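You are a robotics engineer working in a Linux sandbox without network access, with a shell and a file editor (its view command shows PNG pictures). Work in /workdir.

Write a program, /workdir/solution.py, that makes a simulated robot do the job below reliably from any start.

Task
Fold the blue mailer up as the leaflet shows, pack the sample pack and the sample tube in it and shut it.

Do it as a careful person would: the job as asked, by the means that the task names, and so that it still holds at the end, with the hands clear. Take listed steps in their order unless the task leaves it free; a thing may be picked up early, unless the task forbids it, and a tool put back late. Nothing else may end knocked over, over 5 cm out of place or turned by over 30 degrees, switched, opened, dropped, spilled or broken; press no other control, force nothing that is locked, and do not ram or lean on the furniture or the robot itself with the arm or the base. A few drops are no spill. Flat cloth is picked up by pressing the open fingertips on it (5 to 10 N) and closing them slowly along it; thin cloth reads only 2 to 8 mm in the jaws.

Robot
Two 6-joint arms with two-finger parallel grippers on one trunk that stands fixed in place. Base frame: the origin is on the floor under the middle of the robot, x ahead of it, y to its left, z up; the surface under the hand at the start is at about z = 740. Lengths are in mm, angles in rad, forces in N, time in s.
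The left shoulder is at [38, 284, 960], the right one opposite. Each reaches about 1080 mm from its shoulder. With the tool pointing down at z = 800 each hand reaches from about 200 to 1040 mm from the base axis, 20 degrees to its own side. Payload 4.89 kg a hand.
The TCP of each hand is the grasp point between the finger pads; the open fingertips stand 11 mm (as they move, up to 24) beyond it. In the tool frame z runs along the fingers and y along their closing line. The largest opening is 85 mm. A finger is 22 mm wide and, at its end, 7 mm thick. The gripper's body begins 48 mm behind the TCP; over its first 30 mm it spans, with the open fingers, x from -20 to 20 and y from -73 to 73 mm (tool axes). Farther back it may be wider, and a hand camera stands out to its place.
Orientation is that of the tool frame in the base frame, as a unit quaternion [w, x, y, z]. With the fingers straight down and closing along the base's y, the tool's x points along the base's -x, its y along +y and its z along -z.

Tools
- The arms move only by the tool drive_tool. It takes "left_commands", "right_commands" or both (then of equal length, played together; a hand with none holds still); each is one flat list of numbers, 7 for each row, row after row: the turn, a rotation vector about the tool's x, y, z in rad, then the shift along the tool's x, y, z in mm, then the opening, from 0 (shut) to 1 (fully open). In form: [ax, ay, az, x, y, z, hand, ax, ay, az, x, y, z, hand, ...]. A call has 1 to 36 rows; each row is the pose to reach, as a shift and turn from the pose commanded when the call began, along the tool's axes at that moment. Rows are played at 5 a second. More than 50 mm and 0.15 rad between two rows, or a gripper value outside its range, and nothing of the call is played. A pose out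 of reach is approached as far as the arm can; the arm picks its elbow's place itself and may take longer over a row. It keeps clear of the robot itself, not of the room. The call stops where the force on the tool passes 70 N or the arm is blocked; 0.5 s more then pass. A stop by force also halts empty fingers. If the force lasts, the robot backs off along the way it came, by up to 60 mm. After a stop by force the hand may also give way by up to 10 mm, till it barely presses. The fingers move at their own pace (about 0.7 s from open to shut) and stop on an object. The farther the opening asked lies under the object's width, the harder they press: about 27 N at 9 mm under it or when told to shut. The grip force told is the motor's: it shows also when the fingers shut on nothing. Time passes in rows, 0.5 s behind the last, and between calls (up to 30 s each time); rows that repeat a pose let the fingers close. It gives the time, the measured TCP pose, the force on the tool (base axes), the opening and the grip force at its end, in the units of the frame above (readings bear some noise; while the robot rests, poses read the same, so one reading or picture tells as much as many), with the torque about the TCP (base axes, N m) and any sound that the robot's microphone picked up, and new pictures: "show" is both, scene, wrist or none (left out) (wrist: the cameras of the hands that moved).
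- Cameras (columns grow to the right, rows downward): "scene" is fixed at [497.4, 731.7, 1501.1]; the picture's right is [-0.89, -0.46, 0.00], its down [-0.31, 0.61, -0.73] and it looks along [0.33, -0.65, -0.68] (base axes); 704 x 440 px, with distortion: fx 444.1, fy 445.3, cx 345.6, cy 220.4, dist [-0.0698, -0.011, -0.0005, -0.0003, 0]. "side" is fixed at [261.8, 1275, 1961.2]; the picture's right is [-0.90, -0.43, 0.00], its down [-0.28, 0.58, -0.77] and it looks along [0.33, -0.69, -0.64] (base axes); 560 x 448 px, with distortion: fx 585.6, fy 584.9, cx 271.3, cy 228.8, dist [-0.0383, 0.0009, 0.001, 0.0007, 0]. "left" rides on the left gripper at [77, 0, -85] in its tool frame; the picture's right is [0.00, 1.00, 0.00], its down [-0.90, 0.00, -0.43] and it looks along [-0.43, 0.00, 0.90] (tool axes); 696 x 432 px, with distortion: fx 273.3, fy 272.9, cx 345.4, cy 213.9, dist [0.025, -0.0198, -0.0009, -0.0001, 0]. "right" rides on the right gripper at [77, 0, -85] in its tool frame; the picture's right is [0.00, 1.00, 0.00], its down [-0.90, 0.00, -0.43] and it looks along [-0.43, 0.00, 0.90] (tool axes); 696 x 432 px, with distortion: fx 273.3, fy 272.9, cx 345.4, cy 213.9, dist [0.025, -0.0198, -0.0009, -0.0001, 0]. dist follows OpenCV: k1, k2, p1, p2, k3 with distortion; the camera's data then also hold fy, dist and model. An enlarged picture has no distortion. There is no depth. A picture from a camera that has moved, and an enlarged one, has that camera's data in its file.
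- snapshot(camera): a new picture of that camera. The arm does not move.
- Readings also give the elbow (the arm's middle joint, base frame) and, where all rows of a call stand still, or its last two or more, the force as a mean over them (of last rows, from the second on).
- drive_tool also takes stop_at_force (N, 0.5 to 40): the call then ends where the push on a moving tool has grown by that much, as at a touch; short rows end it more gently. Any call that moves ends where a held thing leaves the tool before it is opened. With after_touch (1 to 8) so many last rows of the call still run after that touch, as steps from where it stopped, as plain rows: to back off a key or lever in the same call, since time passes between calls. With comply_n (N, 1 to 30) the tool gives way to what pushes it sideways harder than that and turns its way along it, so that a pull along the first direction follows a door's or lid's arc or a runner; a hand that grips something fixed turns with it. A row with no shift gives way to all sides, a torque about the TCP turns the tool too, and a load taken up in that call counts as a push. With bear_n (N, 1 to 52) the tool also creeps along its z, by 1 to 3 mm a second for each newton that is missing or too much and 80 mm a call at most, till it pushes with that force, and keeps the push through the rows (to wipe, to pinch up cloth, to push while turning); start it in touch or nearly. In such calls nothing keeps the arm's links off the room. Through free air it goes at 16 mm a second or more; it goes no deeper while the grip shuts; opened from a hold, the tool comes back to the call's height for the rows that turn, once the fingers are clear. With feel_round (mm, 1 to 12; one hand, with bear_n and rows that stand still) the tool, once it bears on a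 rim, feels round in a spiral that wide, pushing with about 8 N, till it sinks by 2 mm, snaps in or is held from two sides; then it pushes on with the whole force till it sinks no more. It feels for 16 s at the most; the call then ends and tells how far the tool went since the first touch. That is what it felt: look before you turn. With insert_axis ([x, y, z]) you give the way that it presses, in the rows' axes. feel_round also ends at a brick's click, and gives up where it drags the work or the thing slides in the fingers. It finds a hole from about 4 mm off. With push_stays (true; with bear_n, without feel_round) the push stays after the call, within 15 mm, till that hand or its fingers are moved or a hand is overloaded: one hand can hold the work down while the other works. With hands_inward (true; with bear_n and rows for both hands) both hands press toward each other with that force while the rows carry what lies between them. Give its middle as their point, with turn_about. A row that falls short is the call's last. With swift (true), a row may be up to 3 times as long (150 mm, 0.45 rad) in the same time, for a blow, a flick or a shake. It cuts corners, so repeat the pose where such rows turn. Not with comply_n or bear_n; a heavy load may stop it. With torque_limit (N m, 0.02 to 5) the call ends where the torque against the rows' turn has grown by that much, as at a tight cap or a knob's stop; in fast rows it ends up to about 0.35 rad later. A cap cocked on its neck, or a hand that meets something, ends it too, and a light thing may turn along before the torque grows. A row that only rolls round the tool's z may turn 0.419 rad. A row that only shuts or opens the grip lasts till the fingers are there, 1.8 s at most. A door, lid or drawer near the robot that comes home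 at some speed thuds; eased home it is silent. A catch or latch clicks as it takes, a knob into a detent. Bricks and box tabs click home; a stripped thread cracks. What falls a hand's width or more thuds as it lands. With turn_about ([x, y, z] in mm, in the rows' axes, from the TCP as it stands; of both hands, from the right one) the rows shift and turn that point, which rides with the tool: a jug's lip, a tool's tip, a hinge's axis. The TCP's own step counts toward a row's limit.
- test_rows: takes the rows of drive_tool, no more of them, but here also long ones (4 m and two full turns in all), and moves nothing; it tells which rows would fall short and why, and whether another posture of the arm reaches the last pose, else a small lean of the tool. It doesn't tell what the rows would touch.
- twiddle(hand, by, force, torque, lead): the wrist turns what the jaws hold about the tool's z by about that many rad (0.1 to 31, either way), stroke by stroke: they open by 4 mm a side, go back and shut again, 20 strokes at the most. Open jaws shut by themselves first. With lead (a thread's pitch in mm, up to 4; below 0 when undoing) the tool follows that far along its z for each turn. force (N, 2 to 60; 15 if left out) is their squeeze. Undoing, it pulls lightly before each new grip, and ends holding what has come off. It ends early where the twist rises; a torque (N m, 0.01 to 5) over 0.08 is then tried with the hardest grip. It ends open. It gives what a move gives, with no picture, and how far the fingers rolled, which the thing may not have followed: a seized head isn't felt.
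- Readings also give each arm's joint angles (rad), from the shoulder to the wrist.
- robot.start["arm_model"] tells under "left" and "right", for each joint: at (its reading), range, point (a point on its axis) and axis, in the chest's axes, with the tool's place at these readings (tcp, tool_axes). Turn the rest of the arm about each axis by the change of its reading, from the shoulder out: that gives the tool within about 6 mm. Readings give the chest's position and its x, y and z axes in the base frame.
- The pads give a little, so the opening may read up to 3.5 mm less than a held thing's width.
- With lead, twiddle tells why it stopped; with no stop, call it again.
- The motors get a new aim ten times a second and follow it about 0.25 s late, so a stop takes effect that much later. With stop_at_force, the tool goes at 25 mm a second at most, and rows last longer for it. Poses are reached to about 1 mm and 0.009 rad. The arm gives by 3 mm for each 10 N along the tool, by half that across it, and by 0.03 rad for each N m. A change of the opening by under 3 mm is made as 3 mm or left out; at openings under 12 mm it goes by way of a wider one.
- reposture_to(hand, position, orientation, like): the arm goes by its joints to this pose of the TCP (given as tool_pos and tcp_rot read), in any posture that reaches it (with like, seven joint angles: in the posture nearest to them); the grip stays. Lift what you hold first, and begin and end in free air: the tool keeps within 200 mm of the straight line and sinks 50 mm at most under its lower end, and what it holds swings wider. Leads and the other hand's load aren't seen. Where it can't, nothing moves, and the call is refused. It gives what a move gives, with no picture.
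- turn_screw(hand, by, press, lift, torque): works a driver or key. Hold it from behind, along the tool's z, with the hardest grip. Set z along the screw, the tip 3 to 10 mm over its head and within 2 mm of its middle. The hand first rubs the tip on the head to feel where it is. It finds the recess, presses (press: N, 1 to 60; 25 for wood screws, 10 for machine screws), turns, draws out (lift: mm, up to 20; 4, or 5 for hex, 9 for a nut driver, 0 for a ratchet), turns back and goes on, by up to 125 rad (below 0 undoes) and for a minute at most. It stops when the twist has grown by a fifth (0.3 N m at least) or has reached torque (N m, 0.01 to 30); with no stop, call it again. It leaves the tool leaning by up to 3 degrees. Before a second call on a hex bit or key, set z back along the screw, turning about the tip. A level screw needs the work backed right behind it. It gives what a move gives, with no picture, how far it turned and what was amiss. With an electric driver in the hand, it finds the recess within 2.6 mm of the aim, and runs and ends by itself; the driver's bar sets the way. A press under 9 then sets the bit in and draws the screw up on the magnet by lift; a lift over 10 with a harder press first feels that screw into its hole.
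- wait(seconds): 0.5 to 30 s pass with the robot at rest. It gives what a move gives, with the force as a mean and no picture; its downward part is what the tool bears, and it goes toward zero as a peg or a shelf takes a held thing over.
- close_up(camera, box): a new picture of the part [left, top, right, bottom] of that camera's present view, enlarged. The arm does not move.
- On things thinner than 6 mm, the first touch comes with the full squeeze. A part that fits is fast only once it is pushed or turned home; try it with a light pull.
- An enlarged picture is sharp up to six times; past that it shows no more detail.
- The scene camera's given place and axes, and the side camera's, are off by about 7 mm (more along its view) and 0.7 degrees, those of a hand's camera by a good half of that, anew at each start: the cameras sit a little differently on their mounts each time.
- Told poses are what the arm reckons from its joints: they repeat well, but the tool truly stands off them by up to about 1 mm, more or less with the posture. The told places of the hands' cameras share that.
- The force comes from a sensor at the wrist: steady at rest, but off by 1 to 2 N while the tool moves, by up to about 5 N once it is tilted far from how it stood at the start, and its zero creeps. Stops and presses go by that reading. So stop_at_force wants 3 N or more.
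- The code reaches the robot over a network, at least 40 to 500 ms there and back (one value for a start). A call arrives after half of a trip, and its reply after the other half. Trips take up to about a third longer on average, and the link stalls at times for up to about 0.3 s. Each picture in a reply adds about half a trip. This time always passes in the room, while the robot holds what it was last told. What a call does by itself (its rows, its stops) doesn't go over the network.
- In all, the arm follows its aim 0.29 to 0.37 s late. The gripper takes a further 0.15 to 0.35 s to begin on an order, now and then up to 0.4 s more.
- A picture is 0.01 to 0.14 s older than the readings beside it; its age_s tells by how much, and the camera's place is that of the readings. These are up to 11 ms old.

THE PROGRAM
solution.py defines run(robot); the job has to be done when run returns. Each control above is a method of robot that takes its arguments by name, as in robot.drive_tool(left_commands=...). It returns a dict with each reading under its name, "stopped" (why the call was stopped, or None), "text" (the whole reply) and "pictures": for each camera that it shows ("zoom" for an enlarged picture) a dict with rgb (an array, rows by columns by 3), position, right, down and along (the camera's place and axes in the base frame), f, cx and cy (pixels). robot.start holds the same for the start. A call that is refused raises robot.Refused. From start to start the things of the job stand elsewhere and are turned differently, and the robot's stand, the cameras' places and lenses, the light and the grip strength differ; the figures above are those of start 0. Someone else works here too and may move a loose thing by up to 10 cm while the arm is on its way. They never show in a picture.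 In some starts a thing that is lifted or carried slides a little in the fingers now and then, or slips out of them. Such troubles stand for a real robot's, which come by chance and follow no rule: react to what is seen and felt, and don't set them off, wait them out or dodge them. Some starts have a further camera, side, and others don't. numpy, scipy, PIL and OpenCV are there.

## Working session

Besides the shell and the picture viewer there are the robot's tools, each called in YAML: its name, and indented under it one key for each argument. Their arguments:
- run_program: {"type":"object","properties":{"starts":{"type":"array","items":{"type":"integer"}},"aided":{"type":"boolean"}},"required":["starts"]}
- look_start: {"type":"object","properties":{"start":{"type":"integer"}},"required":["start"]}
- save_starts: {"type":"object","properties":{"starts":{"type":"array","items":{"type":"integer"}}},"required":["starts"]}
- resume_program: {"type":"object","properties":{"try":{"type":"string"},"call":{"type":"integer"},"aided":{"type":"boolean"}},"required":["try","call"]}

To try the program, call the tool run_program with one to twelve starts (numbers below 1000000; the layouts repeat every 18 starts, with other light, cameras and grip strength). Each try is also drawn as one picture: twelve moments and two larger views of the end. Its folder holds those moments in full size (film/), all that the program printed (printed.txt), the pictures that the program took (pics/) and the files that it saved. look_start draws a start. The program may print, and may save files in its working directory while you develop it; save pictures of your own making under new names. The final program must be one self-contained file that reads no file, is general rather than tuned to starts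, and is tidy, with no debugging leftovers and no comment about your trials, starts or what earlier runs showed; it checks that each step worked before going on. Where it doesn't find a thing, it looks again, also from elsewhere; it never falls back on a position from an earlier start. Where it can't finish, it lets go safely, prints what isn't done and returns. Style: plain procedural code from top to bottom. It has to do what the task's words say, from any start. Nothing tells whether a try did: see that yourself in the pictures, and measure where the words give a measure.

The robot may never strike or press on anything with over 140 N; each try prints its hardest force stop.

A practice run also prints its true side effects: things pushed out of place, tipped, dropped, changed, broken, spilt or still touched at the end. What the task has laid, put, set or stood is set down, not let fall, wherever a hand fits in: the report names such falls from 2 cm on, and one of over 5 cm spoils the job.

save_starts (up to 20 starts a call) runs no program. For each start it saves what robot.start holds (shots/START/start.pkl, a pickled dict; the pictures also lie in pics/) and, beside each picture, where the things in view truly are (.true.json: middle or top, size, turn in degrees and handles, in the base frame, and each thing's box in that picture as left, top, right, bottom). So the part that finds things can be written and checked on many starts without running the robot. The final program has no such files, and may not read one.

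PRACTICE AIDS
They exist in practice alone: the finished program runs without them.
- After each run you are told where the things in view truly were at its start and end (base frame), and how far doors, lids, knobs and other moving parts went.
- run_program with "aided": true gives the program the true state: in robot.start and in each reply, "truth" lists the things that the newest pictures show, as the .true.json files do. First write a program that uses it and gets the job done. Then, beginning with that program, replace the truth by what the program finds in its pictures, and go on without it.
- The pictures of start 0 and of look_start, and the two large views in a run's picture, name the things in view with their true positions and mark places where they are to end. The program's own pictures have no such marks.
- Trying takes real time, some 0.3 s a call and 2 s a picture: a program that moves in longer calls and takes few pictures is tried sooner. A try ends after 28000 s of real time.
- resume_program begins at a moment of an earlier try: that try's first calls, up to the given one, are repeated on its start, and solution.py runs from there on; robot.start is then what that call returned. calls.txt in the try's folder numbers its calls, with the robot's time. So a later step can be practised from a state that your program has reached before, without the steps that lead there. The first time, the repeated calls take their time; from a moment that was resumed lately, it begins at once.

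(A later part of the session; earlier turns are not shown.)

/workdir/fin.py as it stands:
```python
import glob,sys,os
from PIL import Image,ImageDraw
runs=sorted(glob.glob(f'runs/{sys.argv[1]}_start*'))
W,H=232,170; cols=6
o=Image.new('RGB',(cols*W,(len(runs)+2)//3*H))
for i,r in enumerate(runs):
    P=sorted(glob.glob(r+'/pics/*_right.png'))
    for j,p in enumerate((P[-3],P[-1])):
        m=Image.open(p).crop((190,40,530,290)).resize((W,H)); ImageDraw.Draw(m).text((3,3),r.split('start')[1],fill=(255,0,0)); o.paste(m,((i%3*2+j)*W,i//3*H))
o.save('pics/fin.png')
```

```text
truly, parts that move: blue mailer right front ear turns from 90 (shut) to 0 (open) degrees: -0 at the start, -20.4 to 161 on the way, 89.5 at the end; blue mailer left inner wall turns from 90 (shut) to 0 (open) degrees: 0 at the start, -0.6 to 109.2 on the way, 90.2 at the end; blue mailer left wall top turns from 90 (shut) to 0 (open) degrees: 0 at the start, 0 to 98.3 on the way, 89.1 at the end; blue mailer left outer wall turns from 90 (shut) to 0 (open) degrees: 0 at the start, 0 to 90.4 on the way, 89.6 at the end; blue mailer front wall turns from 90 (shut) to 0 (open) degrees: 0 at the start, 0 to 143.8 on the way, 89.2 at the end; blue mailer left front ear turns from 90 (shut) to 0 (open) degrees: -0 at the start, -20.4 to 159.9 on the way, 89.5 at the end; blue mailer left back ear turns from 90 (shut) to 0 (open) degrees: 0 at the start, -23.3 to 157.8 on the way, 89.6 at the end; blue mailer right outer wall turns from 90 (shut) to 0 (open) degrees: 0 at the start, 0 to 90.4 on the way, 89.6 at the end
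The mailer is folded, packed and shut.

start 165: the program ran to its end; ended at 651 s after 228 calls; force stops 0; side effects: none; picture: runs/045_start165/film.png
truly, at the start (base frame, mm): blue mailer middle [759.0, 23.0, 741.0], turned -63.0 degrees; sample pack middle [705.0, 383.0, 749.0], turned -156.0 degrees; blue mailer inside top [762.0, 25.0, 743.0], turned -63.0 degrees; sample tube middle [782.0, -297.0, 748.0], turned 141.0 degrees; blue mailer left inner wall middle [666.0, 205.0, 741.0], turned to 0.0 degrees (shut 90.0, open 0.0); blue mailer left wall top middle [682.0, 174.0, 741.0], turned to 0.0 degrees (shut 90.0, open 0.0); blue mailer left outer wall middle [698.0, 143.0, 741.0], turned to 0.0 degrees (shut 90.0, open 0.0); blue mailer left back ear middle [783.0, 178.0, 741.0], turned to 0.0 degrees (shut 90.0, open 0.0); blue mailer right front ear middle [734.0, -132.0, 741.0], turned to -0.0 degrees (shut 90.0, open 0.0); blue mailer left front ear middle [619.0, 95.0, 741.0], turned to -0.0 degrees (shut 90.0, open 0.0); blue mailer left lid wing middle [872.0, 209.0, 741.0], turned to 0.0 degrees (shut 90.0, open 0.0); blue mailer right inner wall middle [851.0, -160.0, 741.0], turned to 0.0 degrees (shut 90.0, open 0.0); blue mailer right wall top middle [835.0, -129.0, 741.0], turned to 0.0 degrees (shut 90.0, open 0.0); blue mailer right outer wall middle [819.0, -98.0, 741.0], turned to 0.0 degrees (shut 90.0, open 0.0); blue mailer front wall middle [676.0, -19.0, 741.0], turned to 0.0 degrees (shut 90.0, open 0.0); blue mailer back wall middle [842.0, 65.0, 741.0], turned to -0.0 degrees (shut 90.0, open 0.0)
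truly, at the end (base frame, mm): blue mailer middle [720.0, 0.0, 741.0], turned -89.0 degrees; sample pack middle [707.0, -15.0, 752.0], turned 90.0 degrees; blue mailer inside top [724.0, 0.0, 743.0], turned -89.0 degrees; sample tube middle [755.0, 5.0, 751.0], turned -89.0 degrees; blue mailer left wall top middle [718.0, 100.0, 804.0], turned to 92.1 degrees (shut 90.0, open 0.0); blue mailer right wall top middle [721.0, -100.0, 805.0], turned to 88.2 degrees (shut 90.0, open 0.0); blue mailer right front ear middle [686.0, -100.0, 772.0], turned to 89.5 degrees (shut 90.0, open 0.0); blue mailer left lid wing middle [719.0, 89.0, 779.0], turned to 97.6 degrees (shut 90.0, open 0.0); blue mailer right lid wing middle [721.0, -89.0, 779.0], turned to 98.1 degrees (shut 90.0, open 0.0); blue mailer left outer wall middle [718.0, 104.0, 773.0], turned to 89.6 degrees (shut 90.0, open 0.0); blue mailer left inner wall middle [718.0, 96.0, 773.0], turned to 87.2 degrees (shut 90.0, open 0.0); blue mailer right outer wall middle [721.0, -104.0, 773.0], turned to 89.6 degrees (shut 90.0, open 0.0); blue mailer right inner wall middle [721.0, -96.0, 774.0], turned to 91.1 degrees (shut 90.0, open 0.0); blue mailer lid middle [720.0, 0.0, 802.0], turned to 91.1 degrees (shut 90.0, open 0.0); blue mailer left back ear middle [752.0, 101.0, 771.0], turned to 89.6 degrees (shut 90.0, open 0.0); blue mailer right back ear middle [754.0, -100.0, 771.0], turned to 89.6 degrees (shut 90.0, open 0.0)
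truly, parts that move: blue mailer left inner wall turns from 90 (shut) to 0 (open) degrees: 0 at the start, -0.7 to 98.9 on the way, 87.2 at the end; blue mailer left wall top turns from 90 (shut) to 0 (open) degrees: 0 at the start, 0 to 98.4 on the way, 92.1 at the end; blue mailer left outer wall turns from 90 (shut) to 0 (open) degrees: 0 at the start, 0 to 90.5 on the way, 89.6 at the end; blue mailer left back ear turns from 90 (shut) to 0 (open) degrees: 0 at the start, -23.6 to 158.3 on the way, 89.6 at the end; blue mailer right front ear turns from 90 (shut) to 0 (open) degrees: -0 at the start, -23 to 160 on the way, 89.5 at the end; blue mailer left front ear turns from 90 (shut) to 0 (open) degrees: -0 at the start, -23 to 161 on the way, 89.7 at the end; blue mailer left lid wing turns from 90 (shut) to 0 (open) degrees: 0 at the start, 0 to 169 on the way, 97.6 at the end; blue mailer right inner wall turns from 90 (shut) to 0 (open) degrees: 0 at the start, -0.8 to 109.6 on the way, 91.1 at the end
The mailer is folded, packed and shut.
```

```bash
cd /workdir && cmp solution.py final_044.py && echo same && python fin.py 045; ls -la pics/fin.png; wc -l solution.py; grep -nE "open\(|truth|np\.load|imread|imwrite|pickle" solution.py
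```

```text
same
-rw-r--r-- 1 agent agent 1436498 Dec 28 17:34 pics/fin.png
1315 solution.py
```

View /workdir/pics/fin.png

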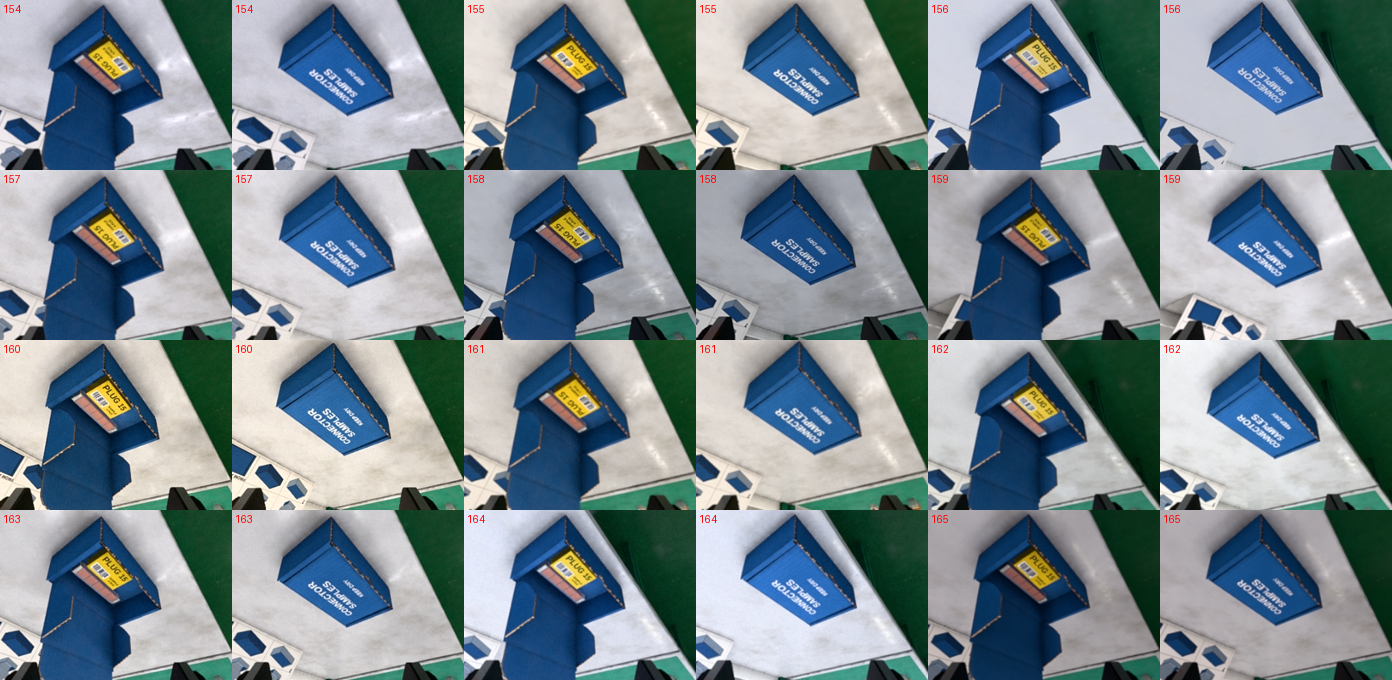

